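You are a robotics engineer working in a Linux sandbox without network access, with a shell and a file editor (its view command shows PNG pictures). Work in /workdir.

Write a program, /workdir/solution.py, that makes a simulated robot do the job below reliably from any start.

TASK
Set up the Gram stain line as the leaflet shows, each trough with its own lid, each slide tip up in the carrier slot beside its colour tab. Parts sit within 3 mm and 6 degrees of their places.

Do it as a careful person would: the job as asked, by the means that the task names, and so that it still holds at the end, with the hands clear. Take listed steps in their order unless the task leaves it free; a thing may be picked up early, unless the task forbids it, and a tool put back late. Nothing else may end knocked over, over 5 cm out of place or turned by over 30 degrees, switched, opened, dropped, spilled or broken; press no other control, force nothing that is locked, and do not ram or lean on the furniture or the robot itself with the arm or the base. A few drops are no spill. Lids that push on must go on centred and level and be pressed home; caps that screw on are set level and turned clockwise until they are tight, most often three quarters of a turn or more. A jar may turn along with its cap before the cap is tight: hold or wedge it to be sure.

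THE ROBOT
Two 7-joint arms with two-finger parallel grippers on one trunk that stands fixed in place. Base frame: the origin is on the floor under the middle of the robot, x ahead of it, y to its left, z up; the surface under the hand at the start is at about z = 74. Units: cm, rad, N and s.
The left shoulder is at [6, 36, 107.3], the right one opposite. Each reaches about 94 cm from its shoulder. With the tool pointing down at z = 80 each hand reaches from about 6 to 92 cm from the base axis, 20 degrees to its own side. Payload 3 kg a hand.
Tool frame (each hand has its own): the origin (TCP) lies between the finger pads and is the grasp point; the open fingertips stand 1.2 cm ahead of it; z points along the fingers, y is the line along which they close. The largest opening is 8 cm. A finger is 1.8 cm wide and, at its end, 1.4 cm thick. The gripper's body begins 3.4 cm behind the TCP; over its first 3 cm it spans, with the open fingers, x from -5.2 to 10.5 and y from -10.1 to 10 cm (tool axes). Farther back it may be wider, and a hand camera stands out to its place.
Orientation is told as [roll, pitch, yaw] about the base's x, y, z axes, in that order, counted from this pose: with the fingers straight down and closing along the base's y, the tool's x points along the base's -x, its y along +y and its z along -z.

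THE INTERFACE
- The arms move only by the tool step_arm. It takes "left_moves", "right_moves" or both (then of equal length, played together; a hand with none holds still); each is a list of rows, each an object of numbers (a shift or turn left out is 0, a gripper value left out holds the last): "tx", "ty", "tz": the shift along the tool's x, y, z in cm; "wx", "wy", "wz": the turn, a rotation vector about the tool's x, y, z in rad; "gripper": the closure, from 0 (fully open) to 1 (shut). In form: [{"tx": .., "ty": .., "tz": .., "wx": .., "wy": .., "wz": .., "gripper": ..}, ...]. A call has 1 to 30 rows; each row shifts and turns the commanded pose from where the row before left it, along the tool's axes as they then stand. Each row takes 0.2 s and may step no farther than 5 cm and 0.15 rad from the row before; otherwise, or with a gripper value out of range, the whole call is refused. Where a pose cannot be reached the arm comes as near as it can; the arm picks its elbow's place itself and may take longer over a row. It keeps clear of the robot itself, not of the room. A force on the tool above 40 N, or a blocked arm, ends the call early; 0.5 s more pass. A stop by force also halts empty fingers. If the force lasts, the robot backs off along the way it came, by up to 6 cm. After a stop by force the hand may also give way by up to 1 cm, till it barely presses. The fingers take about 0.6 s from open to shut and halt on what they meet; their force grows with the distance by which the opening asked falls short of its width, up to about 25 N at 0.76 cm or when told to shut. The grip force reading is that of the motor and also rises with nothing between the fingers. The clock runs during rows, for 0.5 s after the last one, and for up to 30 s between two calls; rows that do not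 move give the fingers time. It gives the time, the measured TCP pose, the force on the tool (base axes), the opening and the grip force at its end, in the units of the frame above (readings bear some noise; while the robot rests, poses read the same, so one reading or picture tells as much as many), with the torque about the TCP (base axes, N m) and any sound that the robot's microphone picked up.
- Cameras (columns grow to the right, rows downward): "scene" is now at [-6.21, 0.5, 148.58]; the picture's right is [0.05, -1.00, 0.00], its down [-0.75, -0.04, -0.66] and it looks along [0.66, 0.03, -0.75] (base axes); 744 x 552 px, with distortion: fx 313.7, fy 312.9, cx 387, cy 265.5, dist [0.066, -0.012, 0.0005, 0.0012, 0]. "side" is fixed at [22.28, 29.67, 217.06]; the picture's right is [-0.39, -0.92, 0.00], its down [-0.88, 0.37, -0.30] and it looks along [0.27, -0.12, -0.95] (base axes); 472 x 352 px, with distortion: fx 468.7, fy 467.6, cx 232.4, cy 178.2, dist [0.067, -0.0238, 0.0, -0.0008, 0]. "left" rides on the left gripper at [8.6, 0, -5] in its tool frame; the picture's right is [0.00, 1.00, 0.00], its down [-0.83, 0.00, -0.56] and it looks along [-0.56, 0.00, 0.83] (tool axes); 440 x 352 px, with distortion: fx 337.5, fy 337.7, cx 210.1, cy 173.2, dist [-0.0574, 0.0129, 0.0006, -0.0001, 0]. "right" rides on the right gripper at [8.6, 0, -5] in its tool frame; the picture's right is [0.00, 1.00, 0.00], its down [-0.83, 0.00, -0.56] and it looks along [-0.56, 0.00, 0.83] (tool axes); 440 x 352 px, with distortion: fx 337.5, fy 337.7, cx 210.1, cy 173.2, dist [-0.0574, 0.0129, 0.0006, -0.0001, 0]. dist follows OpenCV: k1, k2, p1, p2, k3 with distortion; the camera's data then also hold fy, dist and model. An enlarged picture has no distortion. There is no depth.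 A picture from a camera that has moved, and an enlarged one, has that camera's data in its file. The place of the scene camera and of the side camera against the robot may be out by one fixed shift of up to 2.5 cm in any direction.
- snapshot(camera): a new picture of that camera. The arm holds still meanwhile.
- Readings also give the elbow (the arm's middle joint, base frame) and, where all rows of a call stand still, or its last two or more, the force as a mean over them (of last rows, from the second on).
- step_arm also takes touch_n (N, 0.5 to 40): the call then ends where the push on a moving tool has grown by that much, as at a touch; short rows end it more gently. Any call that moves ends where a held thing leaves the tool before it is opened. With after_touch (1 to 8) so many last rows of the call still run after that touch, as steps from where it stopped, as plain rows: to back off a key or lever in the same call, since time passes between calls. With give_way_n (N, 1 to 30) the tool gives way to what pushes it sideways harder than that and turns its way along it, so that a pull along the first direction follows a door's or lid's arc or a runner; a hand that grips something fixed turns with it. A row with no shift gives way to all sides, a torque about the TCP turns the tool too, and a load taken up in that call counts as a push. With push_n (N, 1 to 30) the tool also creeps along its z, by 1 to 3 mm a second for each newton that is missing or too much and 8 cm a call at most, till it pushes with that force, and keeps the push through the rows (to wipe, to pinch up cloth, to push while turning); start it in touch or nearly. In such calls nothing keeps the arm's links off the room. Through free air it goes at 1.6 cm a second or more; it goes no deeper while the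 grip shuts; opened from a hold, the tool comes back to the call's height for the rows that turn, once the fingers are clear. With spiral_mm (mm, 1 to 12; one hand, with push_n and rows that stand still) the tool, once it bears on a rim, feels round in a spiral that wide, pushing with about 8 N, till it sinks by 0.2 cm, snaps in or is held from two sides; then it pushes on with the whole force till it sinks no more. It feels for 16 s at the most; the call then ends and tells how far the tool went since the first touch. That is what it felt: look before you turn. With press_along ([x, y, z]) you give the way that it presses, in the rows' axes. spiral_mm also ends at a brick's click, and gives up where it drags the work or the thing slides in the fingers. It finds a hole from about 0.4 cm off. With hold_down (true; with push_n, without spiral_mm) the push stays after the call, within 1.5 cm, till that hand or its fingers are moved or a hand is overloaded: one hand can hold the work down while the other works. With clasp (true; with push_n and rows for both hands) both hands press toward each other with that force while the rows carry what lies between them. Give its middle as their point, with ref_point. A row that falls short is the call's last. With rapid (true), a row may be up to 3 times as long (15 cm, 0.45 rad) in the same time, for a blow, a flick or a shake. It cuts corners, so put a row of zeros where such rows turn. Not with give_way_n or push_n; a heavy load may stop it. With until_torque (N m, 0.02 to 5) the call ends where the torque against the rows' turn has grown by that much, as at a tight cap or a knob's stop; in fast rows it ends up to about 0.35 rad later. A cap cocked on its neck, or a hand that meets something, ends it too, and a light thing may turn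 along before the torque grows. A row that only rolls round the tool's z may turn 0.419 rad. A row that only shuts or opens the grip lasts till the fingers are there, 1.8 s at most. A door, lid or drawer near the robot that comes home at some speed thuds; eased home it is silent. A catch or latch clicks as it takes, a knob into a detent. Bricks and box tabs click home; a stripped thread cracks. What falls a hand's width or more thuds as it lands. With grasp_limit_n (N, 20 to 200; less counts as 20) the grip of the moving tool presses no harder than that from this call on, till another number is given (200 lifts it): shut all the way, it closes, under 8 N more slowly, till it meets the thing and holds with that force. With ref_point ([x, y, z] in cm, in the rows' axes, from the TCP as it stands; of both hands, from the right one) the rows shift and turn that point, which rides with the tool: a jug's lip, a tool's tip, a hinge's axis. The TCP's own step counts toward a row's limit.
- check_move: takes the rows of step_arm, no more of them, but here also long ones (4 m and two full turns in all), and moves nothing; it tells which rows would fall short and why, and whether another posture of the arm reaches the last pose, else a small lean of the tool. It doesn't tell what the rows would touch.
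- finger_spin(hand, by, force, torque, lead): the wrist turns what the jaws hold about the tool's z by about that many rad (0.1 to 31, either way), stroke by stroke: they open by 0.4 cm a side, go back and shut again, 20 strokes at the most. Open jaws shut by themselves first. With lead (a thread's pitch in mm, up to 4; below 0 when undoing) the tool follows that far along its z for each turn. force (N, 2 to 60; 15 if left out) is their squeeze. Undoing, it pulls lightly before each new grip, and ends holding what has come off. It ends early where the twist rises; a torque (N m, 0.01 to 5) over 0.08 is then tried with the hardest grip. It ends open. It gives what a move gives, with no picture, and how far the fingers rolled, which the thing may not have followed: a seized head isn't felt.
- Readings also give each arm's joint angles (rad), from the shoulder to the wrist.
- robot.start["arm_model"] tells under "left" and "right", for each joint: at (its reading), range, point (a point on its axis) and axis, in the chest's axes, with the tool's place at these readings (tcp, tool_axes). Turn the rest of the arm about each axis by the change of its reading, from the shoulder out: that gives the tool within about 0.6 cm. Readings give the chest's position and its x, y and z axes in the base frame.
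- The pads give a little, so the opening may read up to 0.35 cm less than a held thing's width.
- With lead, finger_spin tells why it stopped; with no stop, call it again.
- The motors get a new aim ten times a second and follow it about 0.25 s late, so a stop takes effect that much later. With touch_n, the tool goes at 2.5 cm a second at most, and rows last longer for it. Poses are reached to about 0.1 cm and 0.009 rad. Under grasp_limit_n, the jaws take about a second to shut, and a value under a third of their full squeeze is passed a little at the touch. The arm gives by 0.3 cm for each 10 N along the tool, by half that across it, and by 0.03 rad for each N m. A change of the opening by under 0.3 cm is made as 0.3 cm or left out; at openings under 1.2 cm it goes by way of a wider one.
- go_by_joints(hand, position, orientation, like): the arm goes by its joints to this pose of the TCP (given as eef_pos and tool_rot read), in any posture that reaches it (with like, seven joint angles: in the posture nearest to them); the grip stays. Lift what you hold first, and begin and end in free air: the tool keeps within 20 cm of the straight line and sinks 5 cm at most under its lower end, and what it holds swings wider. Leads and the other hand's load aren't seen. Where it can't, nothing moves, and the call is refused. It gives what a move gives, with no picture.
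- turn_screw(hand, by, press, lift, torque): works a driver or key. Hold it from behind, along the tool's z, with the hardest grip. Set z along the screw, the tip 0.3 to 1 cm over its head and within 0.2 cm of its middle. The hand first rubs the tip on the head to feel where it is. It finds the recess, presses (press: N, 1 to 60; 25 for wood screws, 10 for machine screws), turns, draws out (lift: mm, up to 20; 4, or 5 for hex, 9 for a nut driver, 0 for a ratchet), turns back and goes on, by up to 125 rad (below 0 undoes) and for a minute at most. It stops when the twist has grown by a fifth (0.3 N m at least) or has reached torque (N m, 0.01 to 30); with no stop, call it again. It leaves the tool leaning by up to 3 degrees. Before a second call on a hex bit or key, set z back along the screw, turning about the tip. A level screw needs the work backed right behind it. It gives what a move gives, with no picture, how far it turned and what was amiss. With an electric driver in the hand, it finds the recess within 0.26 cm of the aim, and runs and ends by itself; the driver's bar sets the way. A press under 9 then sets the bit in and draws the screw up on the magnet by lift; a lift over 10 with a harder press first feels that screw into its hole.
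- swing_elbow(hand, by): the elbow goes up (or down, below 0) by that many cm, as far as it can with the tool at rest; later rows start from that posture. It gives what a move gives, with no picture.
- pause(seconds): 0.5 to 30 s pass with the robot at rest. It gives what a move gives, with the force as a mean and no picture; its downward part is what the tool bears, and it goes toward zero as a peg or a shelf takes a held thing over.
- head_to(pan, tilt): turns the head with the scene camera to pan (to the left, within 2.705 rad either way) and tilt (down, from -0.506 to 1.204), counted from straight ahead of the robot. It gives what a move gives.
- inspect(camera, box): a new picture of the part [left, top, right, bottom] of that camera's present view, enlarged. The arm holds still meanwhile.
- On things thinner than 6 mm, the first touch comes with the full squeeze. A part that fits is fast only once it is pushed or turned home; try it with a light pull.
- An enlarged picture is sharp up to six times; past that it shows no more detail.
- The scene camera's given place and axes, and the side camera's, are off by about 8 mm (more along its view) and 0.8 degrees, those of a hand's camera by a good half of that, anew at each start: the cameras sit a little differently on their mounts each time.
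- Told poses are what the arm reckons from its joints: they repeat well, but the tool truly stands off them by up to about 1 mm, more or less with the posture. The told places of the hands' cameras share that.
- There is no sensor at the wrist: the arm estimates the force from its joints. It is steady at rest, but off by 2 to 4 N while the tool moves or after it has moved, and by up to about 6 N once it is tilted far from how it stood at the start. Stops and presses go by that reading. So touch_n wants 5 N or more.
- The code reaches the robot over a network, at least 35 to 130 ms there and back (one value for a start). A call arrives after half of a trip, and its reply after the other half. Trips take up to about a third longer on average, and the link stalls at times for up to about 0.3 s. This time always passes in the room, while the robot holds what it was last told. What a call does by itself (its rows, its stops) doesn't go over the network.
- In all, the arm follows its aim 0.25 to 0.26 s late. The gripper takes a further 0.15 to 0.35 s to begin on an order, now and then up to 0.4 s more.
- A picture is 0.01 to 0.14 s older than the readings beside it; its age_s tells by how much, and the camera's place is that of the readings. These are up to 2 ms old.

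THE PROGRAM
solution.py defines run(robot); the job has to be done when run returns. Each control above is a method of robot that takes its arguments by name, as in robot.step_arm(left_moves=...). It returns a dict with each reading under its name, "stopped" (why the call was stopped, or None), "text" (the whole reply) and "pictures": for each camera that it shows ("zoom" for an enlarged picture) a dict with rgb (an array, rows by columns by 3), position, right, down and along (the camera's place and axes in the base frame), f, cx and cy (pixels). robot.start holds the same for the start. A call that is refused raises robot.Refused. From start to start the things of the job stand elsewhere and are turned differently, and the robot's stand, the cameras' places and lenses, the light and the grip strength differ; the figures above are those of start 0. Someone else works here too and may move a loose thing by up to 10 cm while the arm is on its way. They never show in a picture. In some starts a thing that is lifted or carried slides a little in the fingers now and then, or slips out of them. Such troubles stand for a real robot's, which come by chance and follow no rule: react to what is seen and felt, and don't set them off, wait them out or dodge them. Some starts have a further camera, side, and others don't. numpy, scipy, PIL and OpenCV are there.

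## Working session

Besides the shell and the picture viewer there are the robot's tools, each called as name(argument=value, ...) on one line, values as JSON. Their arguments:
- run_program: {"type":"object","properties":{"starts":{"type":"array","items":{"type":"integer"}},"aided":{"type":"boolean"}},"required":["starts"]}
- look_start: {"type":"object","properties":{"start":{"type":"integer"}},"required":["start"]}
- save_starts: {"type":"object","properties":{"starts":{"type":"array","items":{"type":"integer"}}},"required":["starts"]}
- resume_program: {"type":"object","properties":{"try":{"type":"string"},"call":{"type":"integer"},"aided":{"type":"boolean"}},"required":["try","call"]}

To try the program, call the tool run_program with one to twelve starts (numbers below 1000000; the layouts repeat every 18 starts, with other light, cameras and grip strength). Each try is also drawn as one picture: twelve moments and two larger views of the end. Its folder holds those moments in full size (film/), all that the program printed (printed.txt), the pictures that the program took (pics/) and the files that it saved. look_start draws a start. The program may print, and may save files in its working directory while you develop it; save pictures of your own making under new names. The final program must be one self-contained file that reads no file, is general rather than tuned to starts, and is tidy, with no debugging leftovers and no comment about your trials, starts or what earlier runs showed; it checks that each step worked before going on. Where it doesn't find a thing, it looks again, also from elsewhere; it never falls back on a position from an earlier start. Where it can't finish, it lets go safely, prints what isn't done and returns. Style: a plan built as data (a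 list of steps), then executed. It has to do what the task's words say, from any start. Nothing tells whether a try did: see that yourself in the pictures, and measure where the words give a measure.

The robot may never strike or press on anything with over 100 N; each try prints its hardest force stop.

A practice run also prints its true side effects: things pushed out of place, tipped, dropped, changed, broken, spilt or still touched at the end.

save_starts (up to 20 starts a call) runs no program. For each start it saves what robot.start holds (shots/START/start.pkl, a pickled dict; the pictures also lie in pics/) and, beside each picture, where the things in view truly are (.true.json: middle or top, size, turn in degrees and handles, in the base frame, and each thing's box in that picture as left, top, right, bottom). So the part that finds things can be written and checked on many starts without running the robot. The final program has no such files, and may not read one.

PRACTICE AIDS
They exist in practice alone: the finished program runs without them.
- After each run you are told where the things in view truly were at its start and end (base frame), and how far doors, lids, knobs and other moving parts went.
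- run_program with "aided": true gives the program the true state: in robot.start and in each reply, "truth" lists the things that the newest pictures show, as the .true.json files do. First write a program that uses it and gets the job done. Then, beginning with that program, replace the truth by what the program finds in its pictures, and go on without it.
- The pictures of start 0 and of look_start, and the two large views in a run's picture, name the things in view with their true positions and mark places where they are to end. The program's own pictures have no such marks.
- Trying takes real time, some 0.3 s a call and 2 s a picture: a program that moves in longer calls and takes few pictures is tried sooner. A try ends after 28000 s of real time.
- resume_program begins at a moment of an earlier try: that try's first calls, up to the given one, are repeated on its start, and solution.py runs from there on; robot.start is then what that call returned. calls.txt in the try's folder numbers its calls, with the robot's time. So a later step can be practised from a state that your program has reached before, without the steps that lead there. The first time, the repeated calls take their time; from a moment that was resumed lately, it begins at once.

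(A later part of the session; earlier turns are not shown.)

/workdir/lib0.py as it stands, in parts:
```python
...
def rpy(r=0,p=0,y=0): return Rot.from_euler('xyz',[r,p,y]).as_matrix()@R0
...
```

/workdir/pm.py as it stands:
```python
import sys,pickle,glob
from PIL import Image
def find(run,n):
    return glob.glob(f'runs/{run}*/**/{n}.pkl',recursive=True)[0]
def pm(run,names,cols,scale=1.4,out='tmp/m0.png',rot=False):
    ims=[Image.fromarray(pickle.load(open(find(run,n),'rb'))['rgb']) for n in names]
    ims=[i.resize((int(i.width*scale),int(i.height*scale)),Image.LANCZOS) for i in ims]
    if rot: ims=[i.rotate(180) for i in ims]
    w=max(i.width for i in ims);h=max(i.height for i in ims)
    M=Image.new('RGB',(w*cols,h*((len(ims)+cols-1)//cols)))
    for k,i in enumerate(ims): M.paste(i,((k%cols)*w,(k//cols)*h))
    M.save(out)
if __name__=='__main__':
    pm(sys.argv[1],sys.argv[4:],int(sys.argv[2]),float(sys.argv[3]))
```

View /workdir/tmp/m0.png

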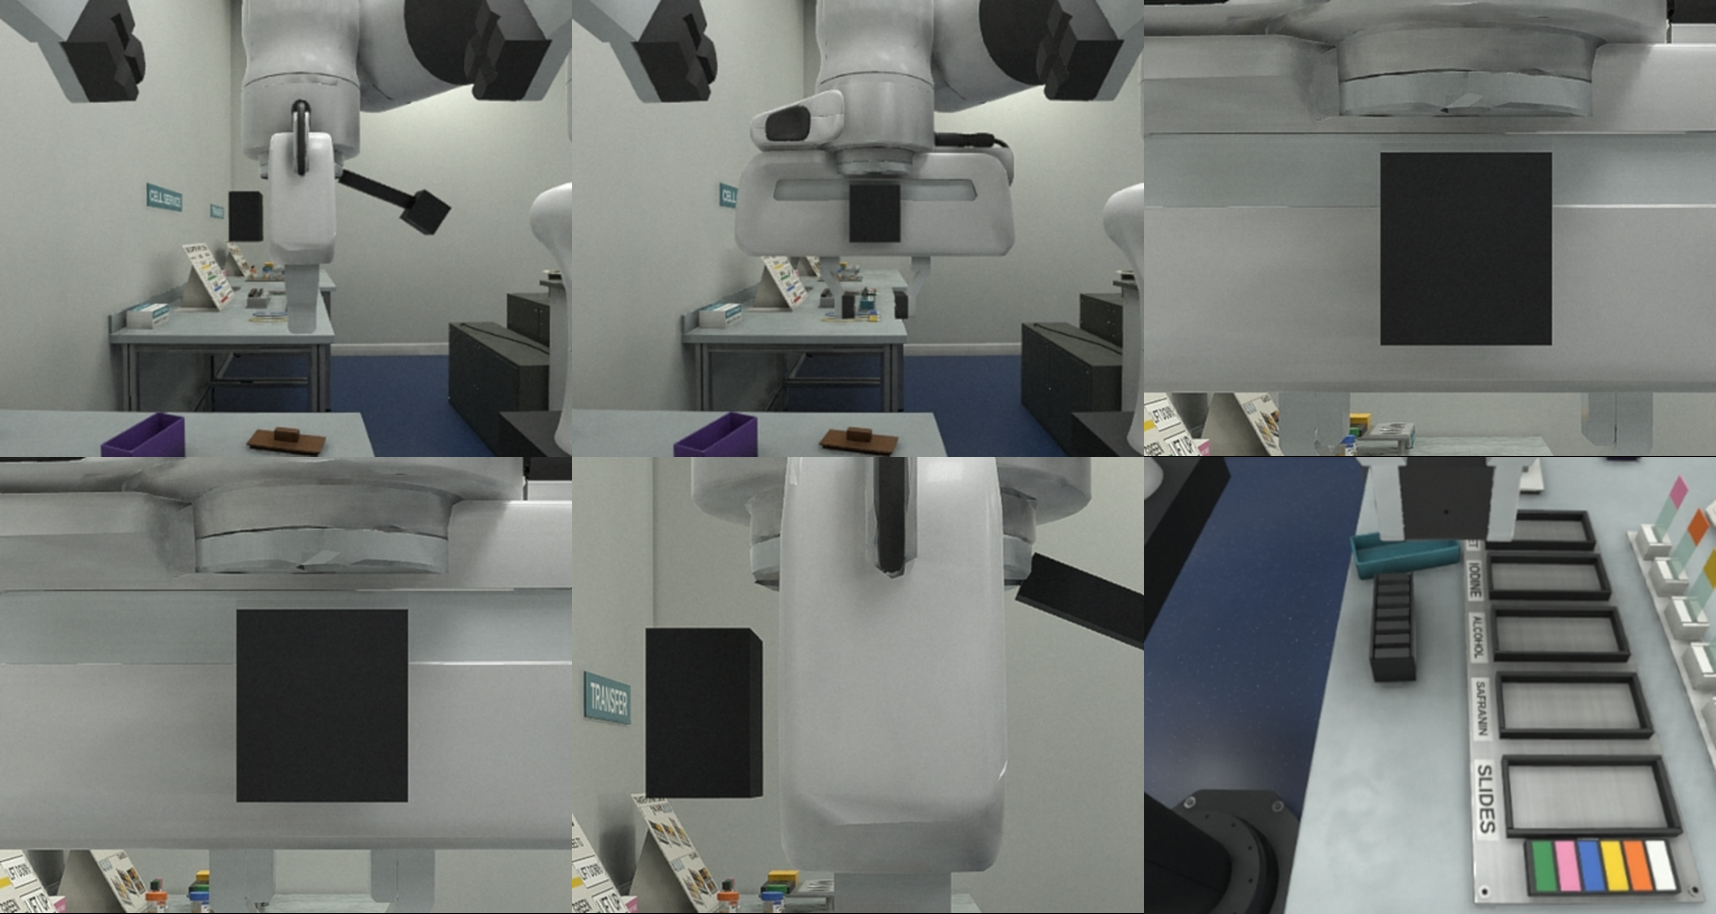

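```bash
cd /workdir; python3 -c "
from pm import pm
pm('004',['L0','L1','L2','L3','L6','L7','pan1','pan2','tr1','tr2','lid1','lid2'],4,1.05,rot=True)
pm('004',['leaf'],1,3,rot=True,out='tmp/m1.png')"
```

```text
(no output)
```

View /workdir/tmp/m0.png

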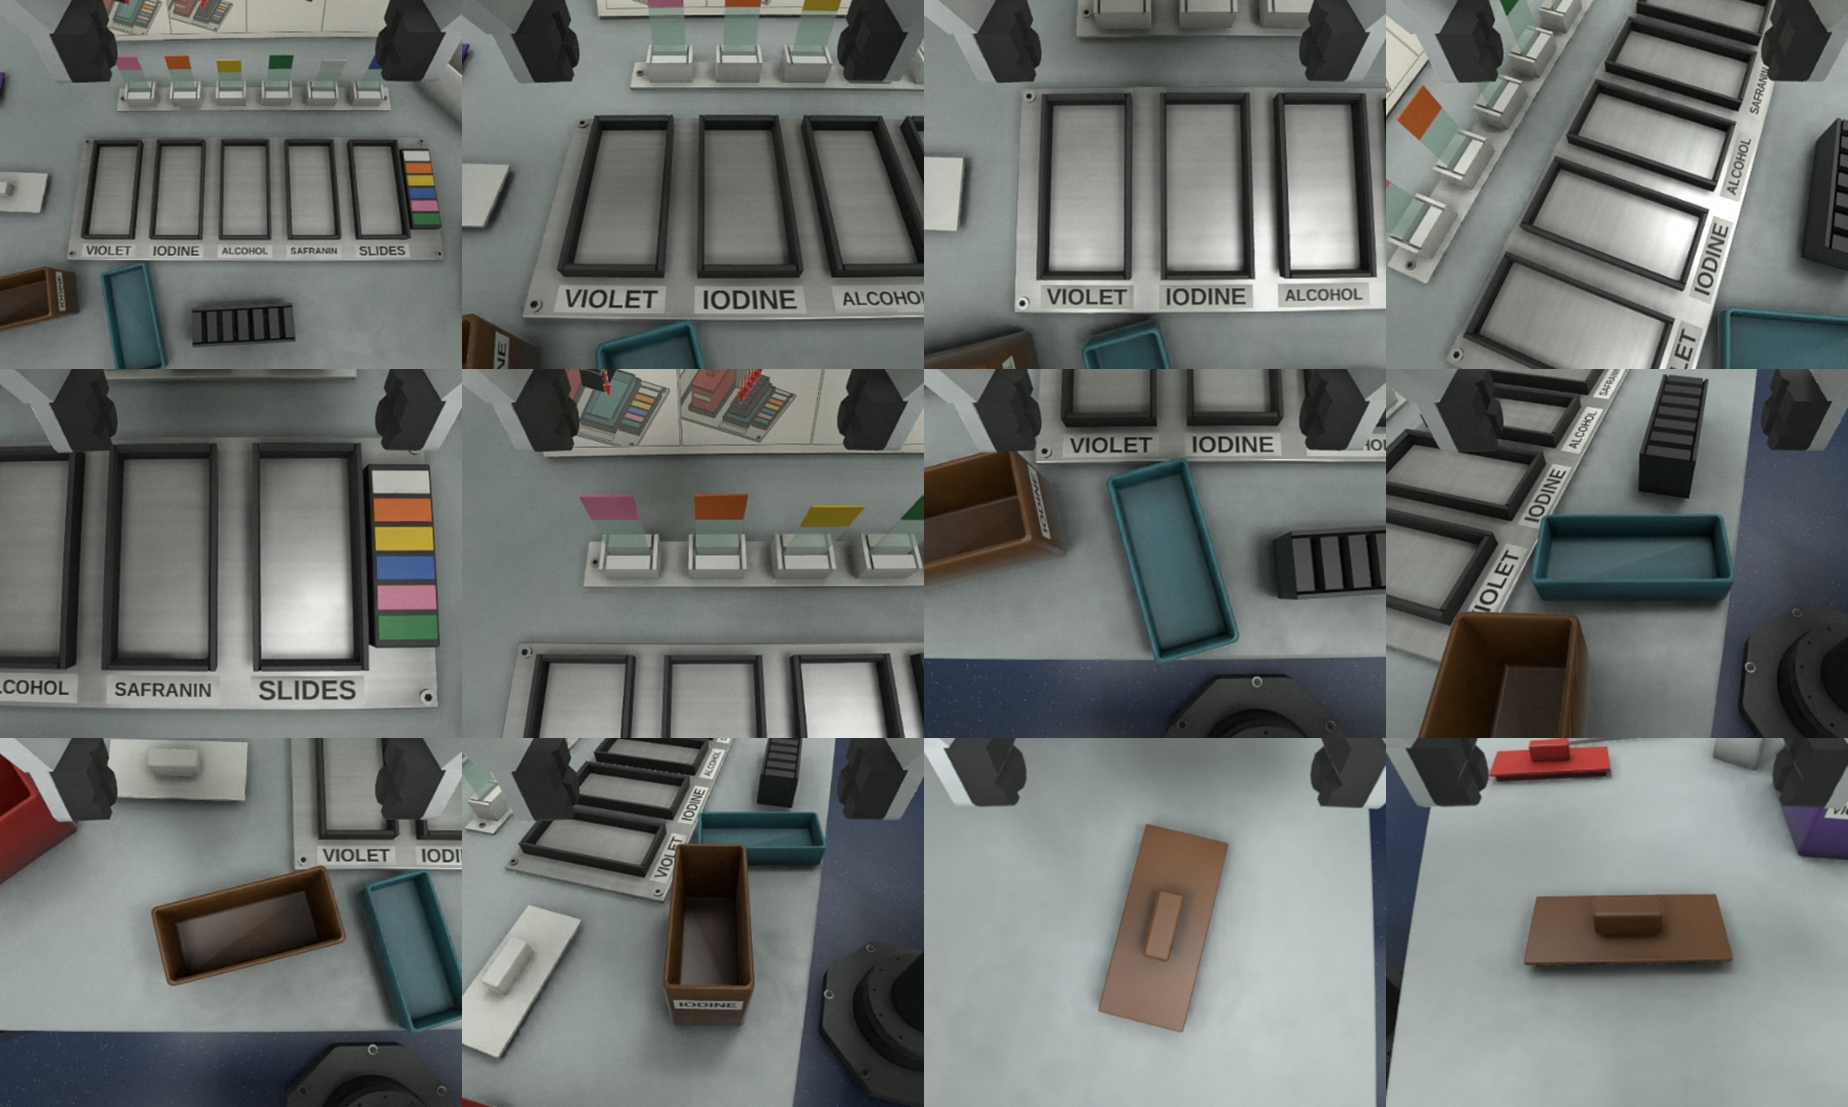

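View /workdir/tmp/m1.png

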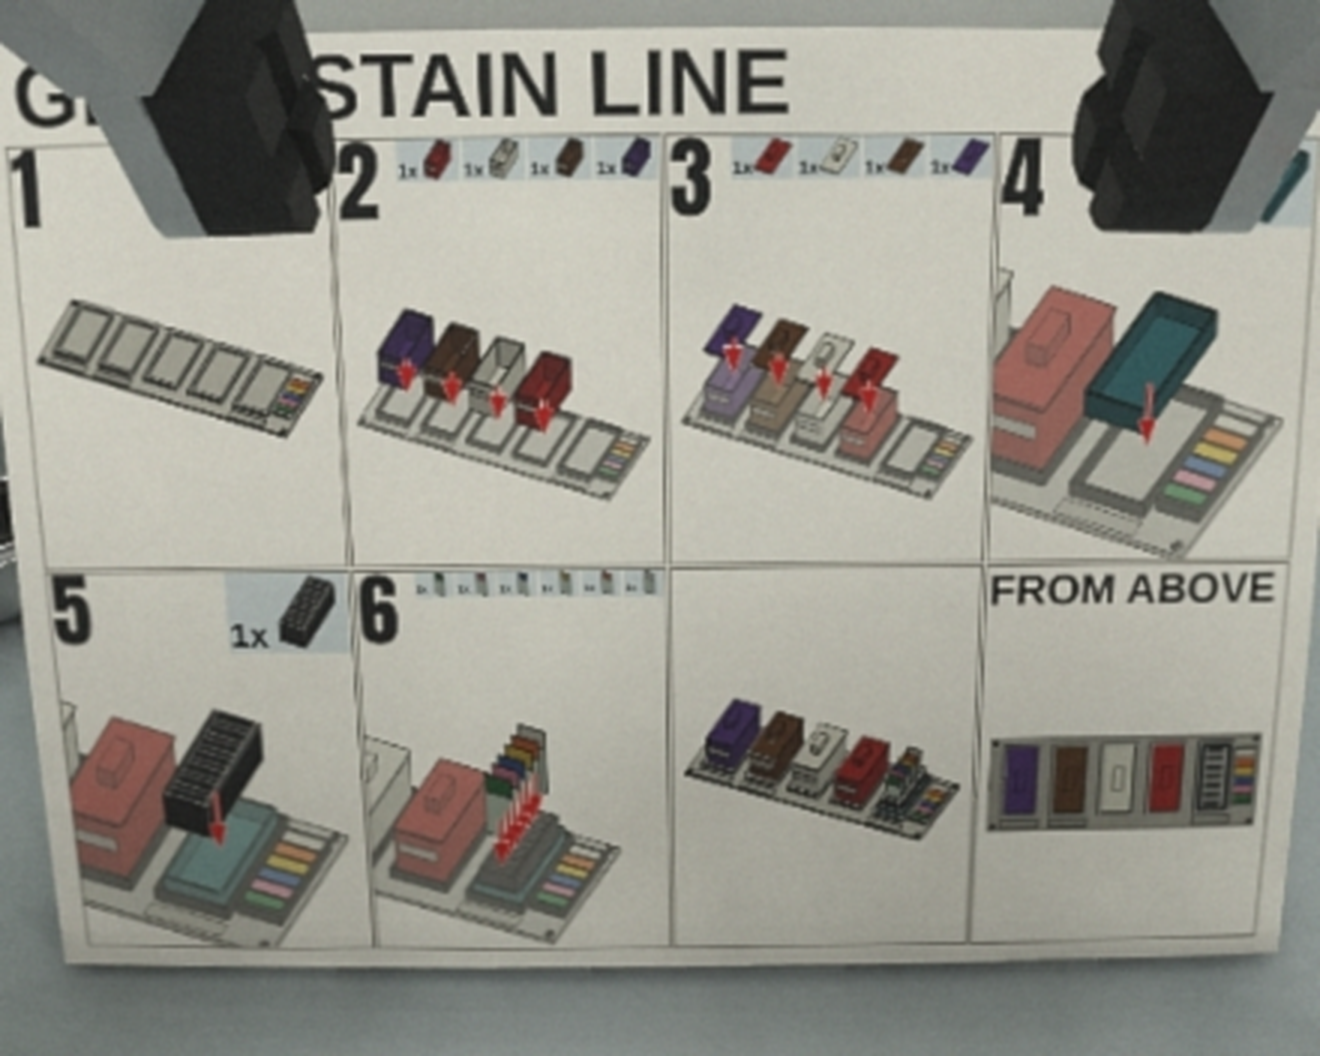

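```bash
cd /workdir; cat > meas.py <<'EOF'
import numpy as np, cv2, pickle
from pm import find
from PIL import Image, ImageDraw
def load(run,n): return pickle.load(open(find(run,n),'rb'))
def proj(p,P):
    R=np.array([p['right'],p['down'],p['along']]); q=(P-np.array(p['position']))@R.T
    x=q[...,0]/q[...,2]; y=q[...,1]/q[...,2]
    if 'dist' in p:
        k1,k2,p1,p2,k3=p['dist']; r=x*x+y*y; g=1+r*(k1+r*(k2+r*k3))
        x,y=x*g+2*p1*x*y+p2*(r+2*x*x), y*g+p1*(r+2*y*y)+2*p2*x*y
    return np.stack([p['f']*x+p['cx'],p.get('fy',p['f'])*y+p['cy']],-1)
def rect(p,o,eu,ev,ur,vr,s=40,gain=1,step=1):
    us=np.arange(ur[0],ur[1],np.sign(ur[1]-ur[0])/s); vs=np.arange(vr[0],vr[1],np.sign(vr[1]-vr[0])/s)
    U,V=np.meshgrid(us,vs); P=np.array(o)+U[...,None]*np.array(eu)+V[...,None]*np.array(ev)
    uv=proj(p,P).astype(np.float32)
    im=cv2.remap(p['rgb'],uv[...,0],uv[...,1],cv2.INTER_CUBIC)
    im=(255*(im/255.)**(1/gain)).astype(np.uint8)
    I=Image.fromarray(im); d=ImageDraw.Draw(I)
    for u in range(int(np.ceil(min(ur))),int(max(ur))+1,step):
        a=abs(u-ur[0])*s; d.text((a+2,0),str(u),fill='yellow'); d.line([a,0,a,12],fill='red')
        for v in range(int(np.ceil(min(vr))),int(max(vr))+1,step):
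            b=abs(v-vr[0])*s; d.ellipse([a-1,b-1,a+1,b+1],fill='red')
    for v in range(int(np.ceil(min(vr))),int(max(vr))+1,step):
        b=abs(v-vr[0])*s; d.text((0,b),str(v),fill='yellow')
    return I
def cat(ims,out,cols=None):
    cols=cols or len(ims); w=max(i.width for i in ims);h=max(i.height for i in ims)
    M=Image.new('RGB',(w*cols,h*((len(ims)+cols-1)//cols)))
    for k,i in enumerate(ims): M.paste(i,((k%cols)*w,(k//cols)*h))
    M.save(out)
EOF
python3 -c "
from meas import *
a=rect(load('004','L2'),[0,0,75.2],[0,1,0],[1,0,0],(31,11),(69,50),40,1.6)
b=rect(load('004','L6'),[0,0,75.2],[0,1,0],[1,0,0],(8,-12),(69,50),40,1.6)
cat([a,b],'tmp/m0.png')
a=rect(load('004','g_side'),[0,-8,0],[1,0,0],[0,0,1],(58,38),(116,97),40,1.3)
b=rect(load('004','g_back'),[0,-8,0],[1,0,0],[0,0,1],(62,38),(116,97),40,1.3)
cat([a,b],'tmp/m1.png')
print(load('004','g_side')['tool']['right'][0],load('004','g_back')['tool']['right'][0])
"
```

```text
[ 50.02  -8.13 100.  ] [ 49.98  -8.   100.  ]
```

View /workdir/tmp/m0.png

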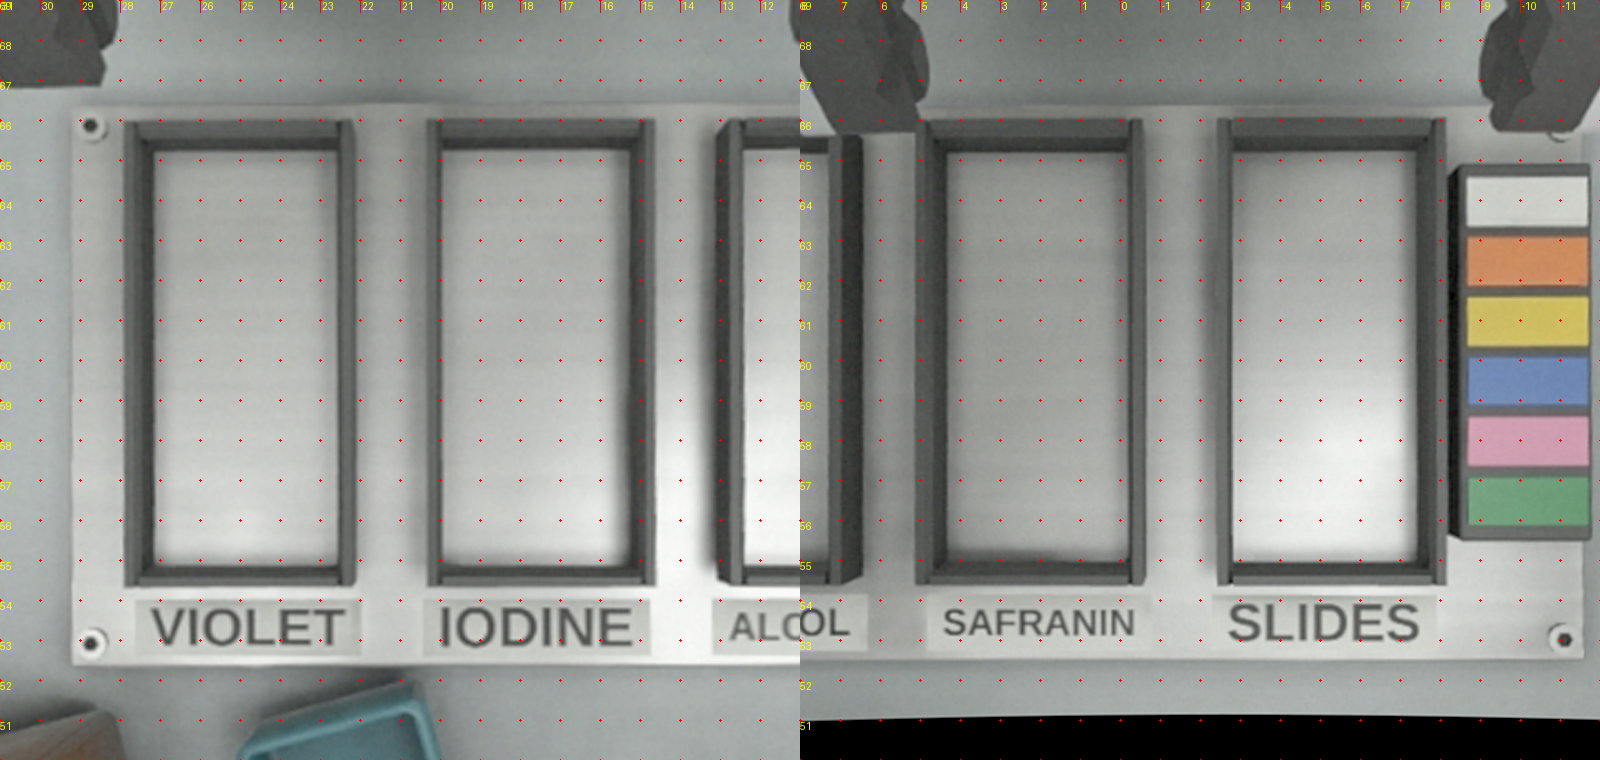

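View /workdir/tmp/m1.png

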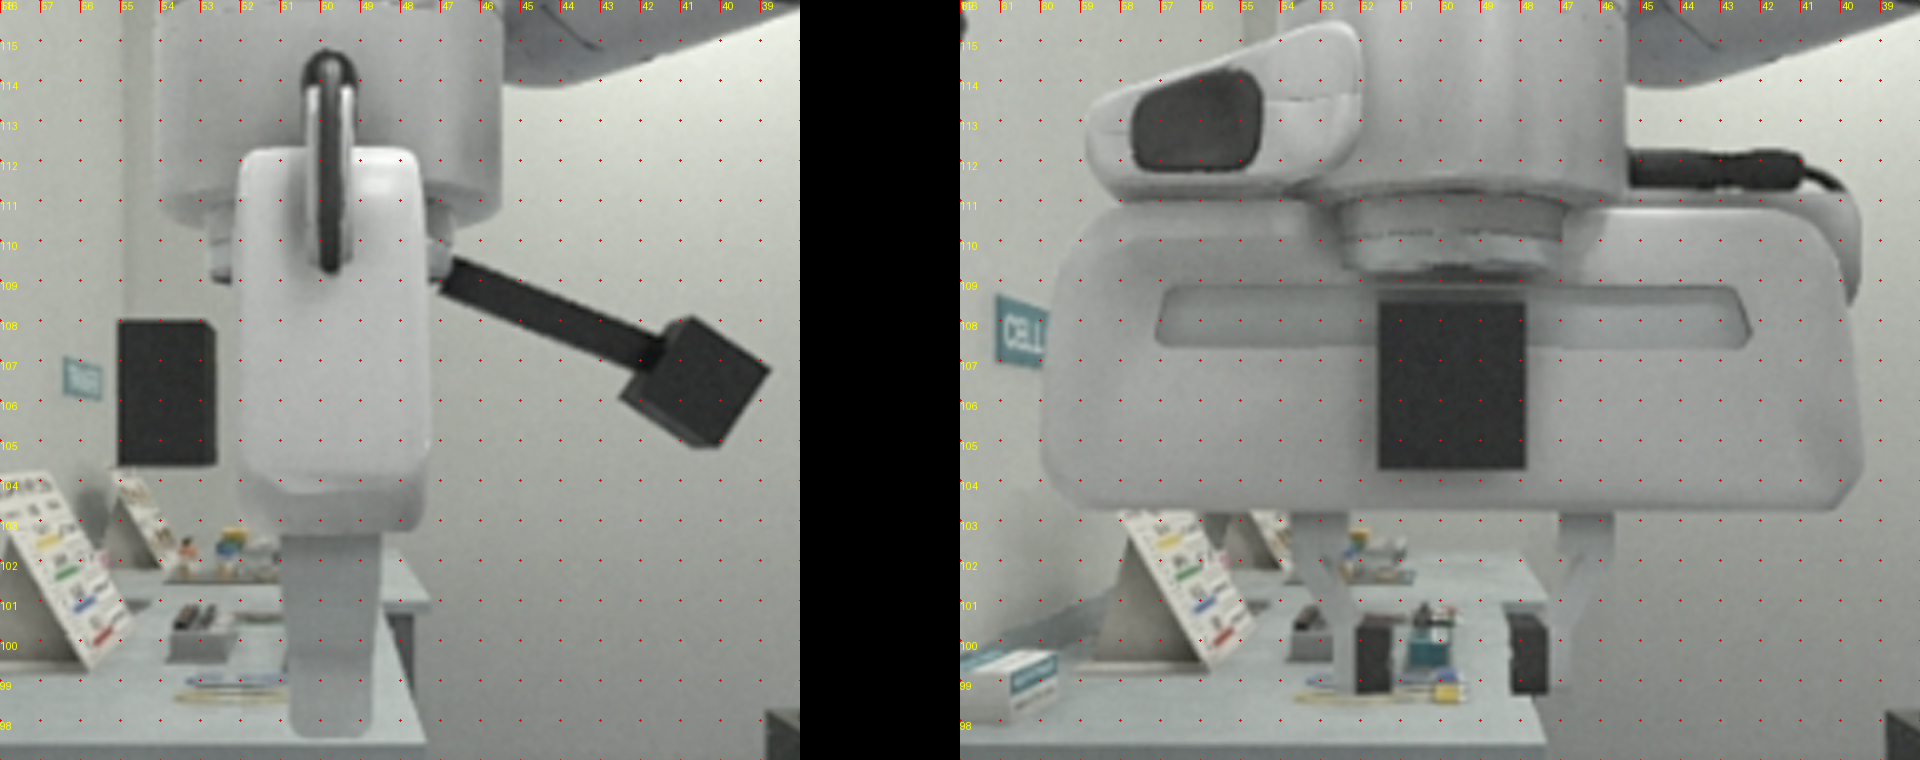

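```bash
cd /workdir; cat > tmp/col.py <<'EOF'
import sys; sys.path.insert(0,'.')
import numpy as np,pickle,json,cv2,glob
from lib0 import rpy
from meas import load
# mount
A=[];P=[]
for i in range(18):
    s=pickle.load(open(f'shots/{i}/start.pkl','rb'))
    for h in('left','right'):
        p=s['pictures'][h]; R=rpy(*s[h+'_tool_rot'])
        P.append(R.T@(np.array(p['position'])-s[h+'_eef_pos'])); A.append(np.array([p['right'],p['down'],p['along']])@R)
print(np.mean(P,0),np.std(P,0)); print(np.mean(A,0).round(4),np.std(A,0).max())
from PIL import Image
ims=[]
for i in range(18):
    s=pickle.load(open(f'shots/{i}/start.pkl','rb'))
    for h in('left','right'): ims.append(Image.fromarray(s['pictures'][h]['rgb']).rotate(180).resize((308,246)))
    print(i,s['pictures']['left']['dist'],s['pictures']['left']['cx'],s['pictures']['scene']['position'])
from meas import cat
cat(ims,'tmp/m0.png',6)
EOF
python3 tmp/col.py
```

```text
[ 8.61638897e+00 -6.04197326e-04 -5.00068519e+00] [0.05190842 0.05679621 0.03747376]
[[-3.000e-04  1.000e+00  1.000e-04]
 [-8.271e-01 -2.000e-04 -5.620e-01]
 [-5.620e-01 -2.000e-04  8.271e-01]] 0.0012427740005943025
0 [-0.0574  0.0129  0.0006 -0.0001  0.    ] 210.1 [ -6.21   0.5  148.58]
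1 [-0.0574  0.0129  0.0006 -0.0001  0.    ] 210.1 [ -6.04  -1.3  148.9 ]
2 [-0.0574  0.0129  0.0006 -0.0001  0.    ] 210.1 [ -6.19   0.4  148.6 ]
3 [-0.0574  0.0129  0.0006 -0.0001  0.    ] 210.1 [ -6.57  -0.93 148.17]
4 [-0.0574  0.0129  0.0006 -0.0001  0.    ] 210.1 [ -6.31  -0.33 148.44]
5 [-0.0574  0.0129  0.0006 -0.0001  0.    ] 210.1 [ -6.05  -0.37 148.79]
6 [-0.0574  0.0129  0.0006 -0.0001  0.    ] 210.1 [ -5.83   0.91 149.15]
7 [-0.0574  0.0129  0.0006 -0.0001  0.    ] 210.1 [ -6.85   0.44 147.8 ]
8 [-0.0574  0.0129  0.0006 -0.0001  0.    ] 210.1 [ -7.42   0.17 147.2 ]
9 [-0.0574  0.0129  0.0006 -0.0001  0.    ] 210.1 [ -6.53   1.74 148.36]
10 [-0.0574  0.0129  0.0006 -0.0001  0.    ] 210.1 [-6.110e+00  2.000e-02  1.487e+02]
11 [-0.0574  0.0129  0.0006 -0.0001  0.    ] 210.1 [-6.260e+00 -9.000e-02  1.485e+02]
12 [-0.0574  0.0129  0.0006 -0.0001  0.    ] 210.1 [ -6.31  -1.25 148.55]
13 [-0.0574  0.0129  0.0006 -0.0001  0.    ] 210.1 [ -6.08  -0.29 148.75]
14 [-0.0574  0.0129  0.0006 -0.0001  0.    ] 210.1 [ -6.37   1.13 148.44]
15 [-0.0574  0.0129  0.0006 -0.0001  0.    ] 210.1 [ -6.73   0.52 147.93]
16 [-0.0574  0.0129  0.0006 -0.0001  0.    ] 210.1 [ -6.57  -1.1  148.19]
17 [-0.0574  0.0129  0.0006 -0.0001  0.    ] 210.1 [ -6.2    0.48 148.6 ]
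```

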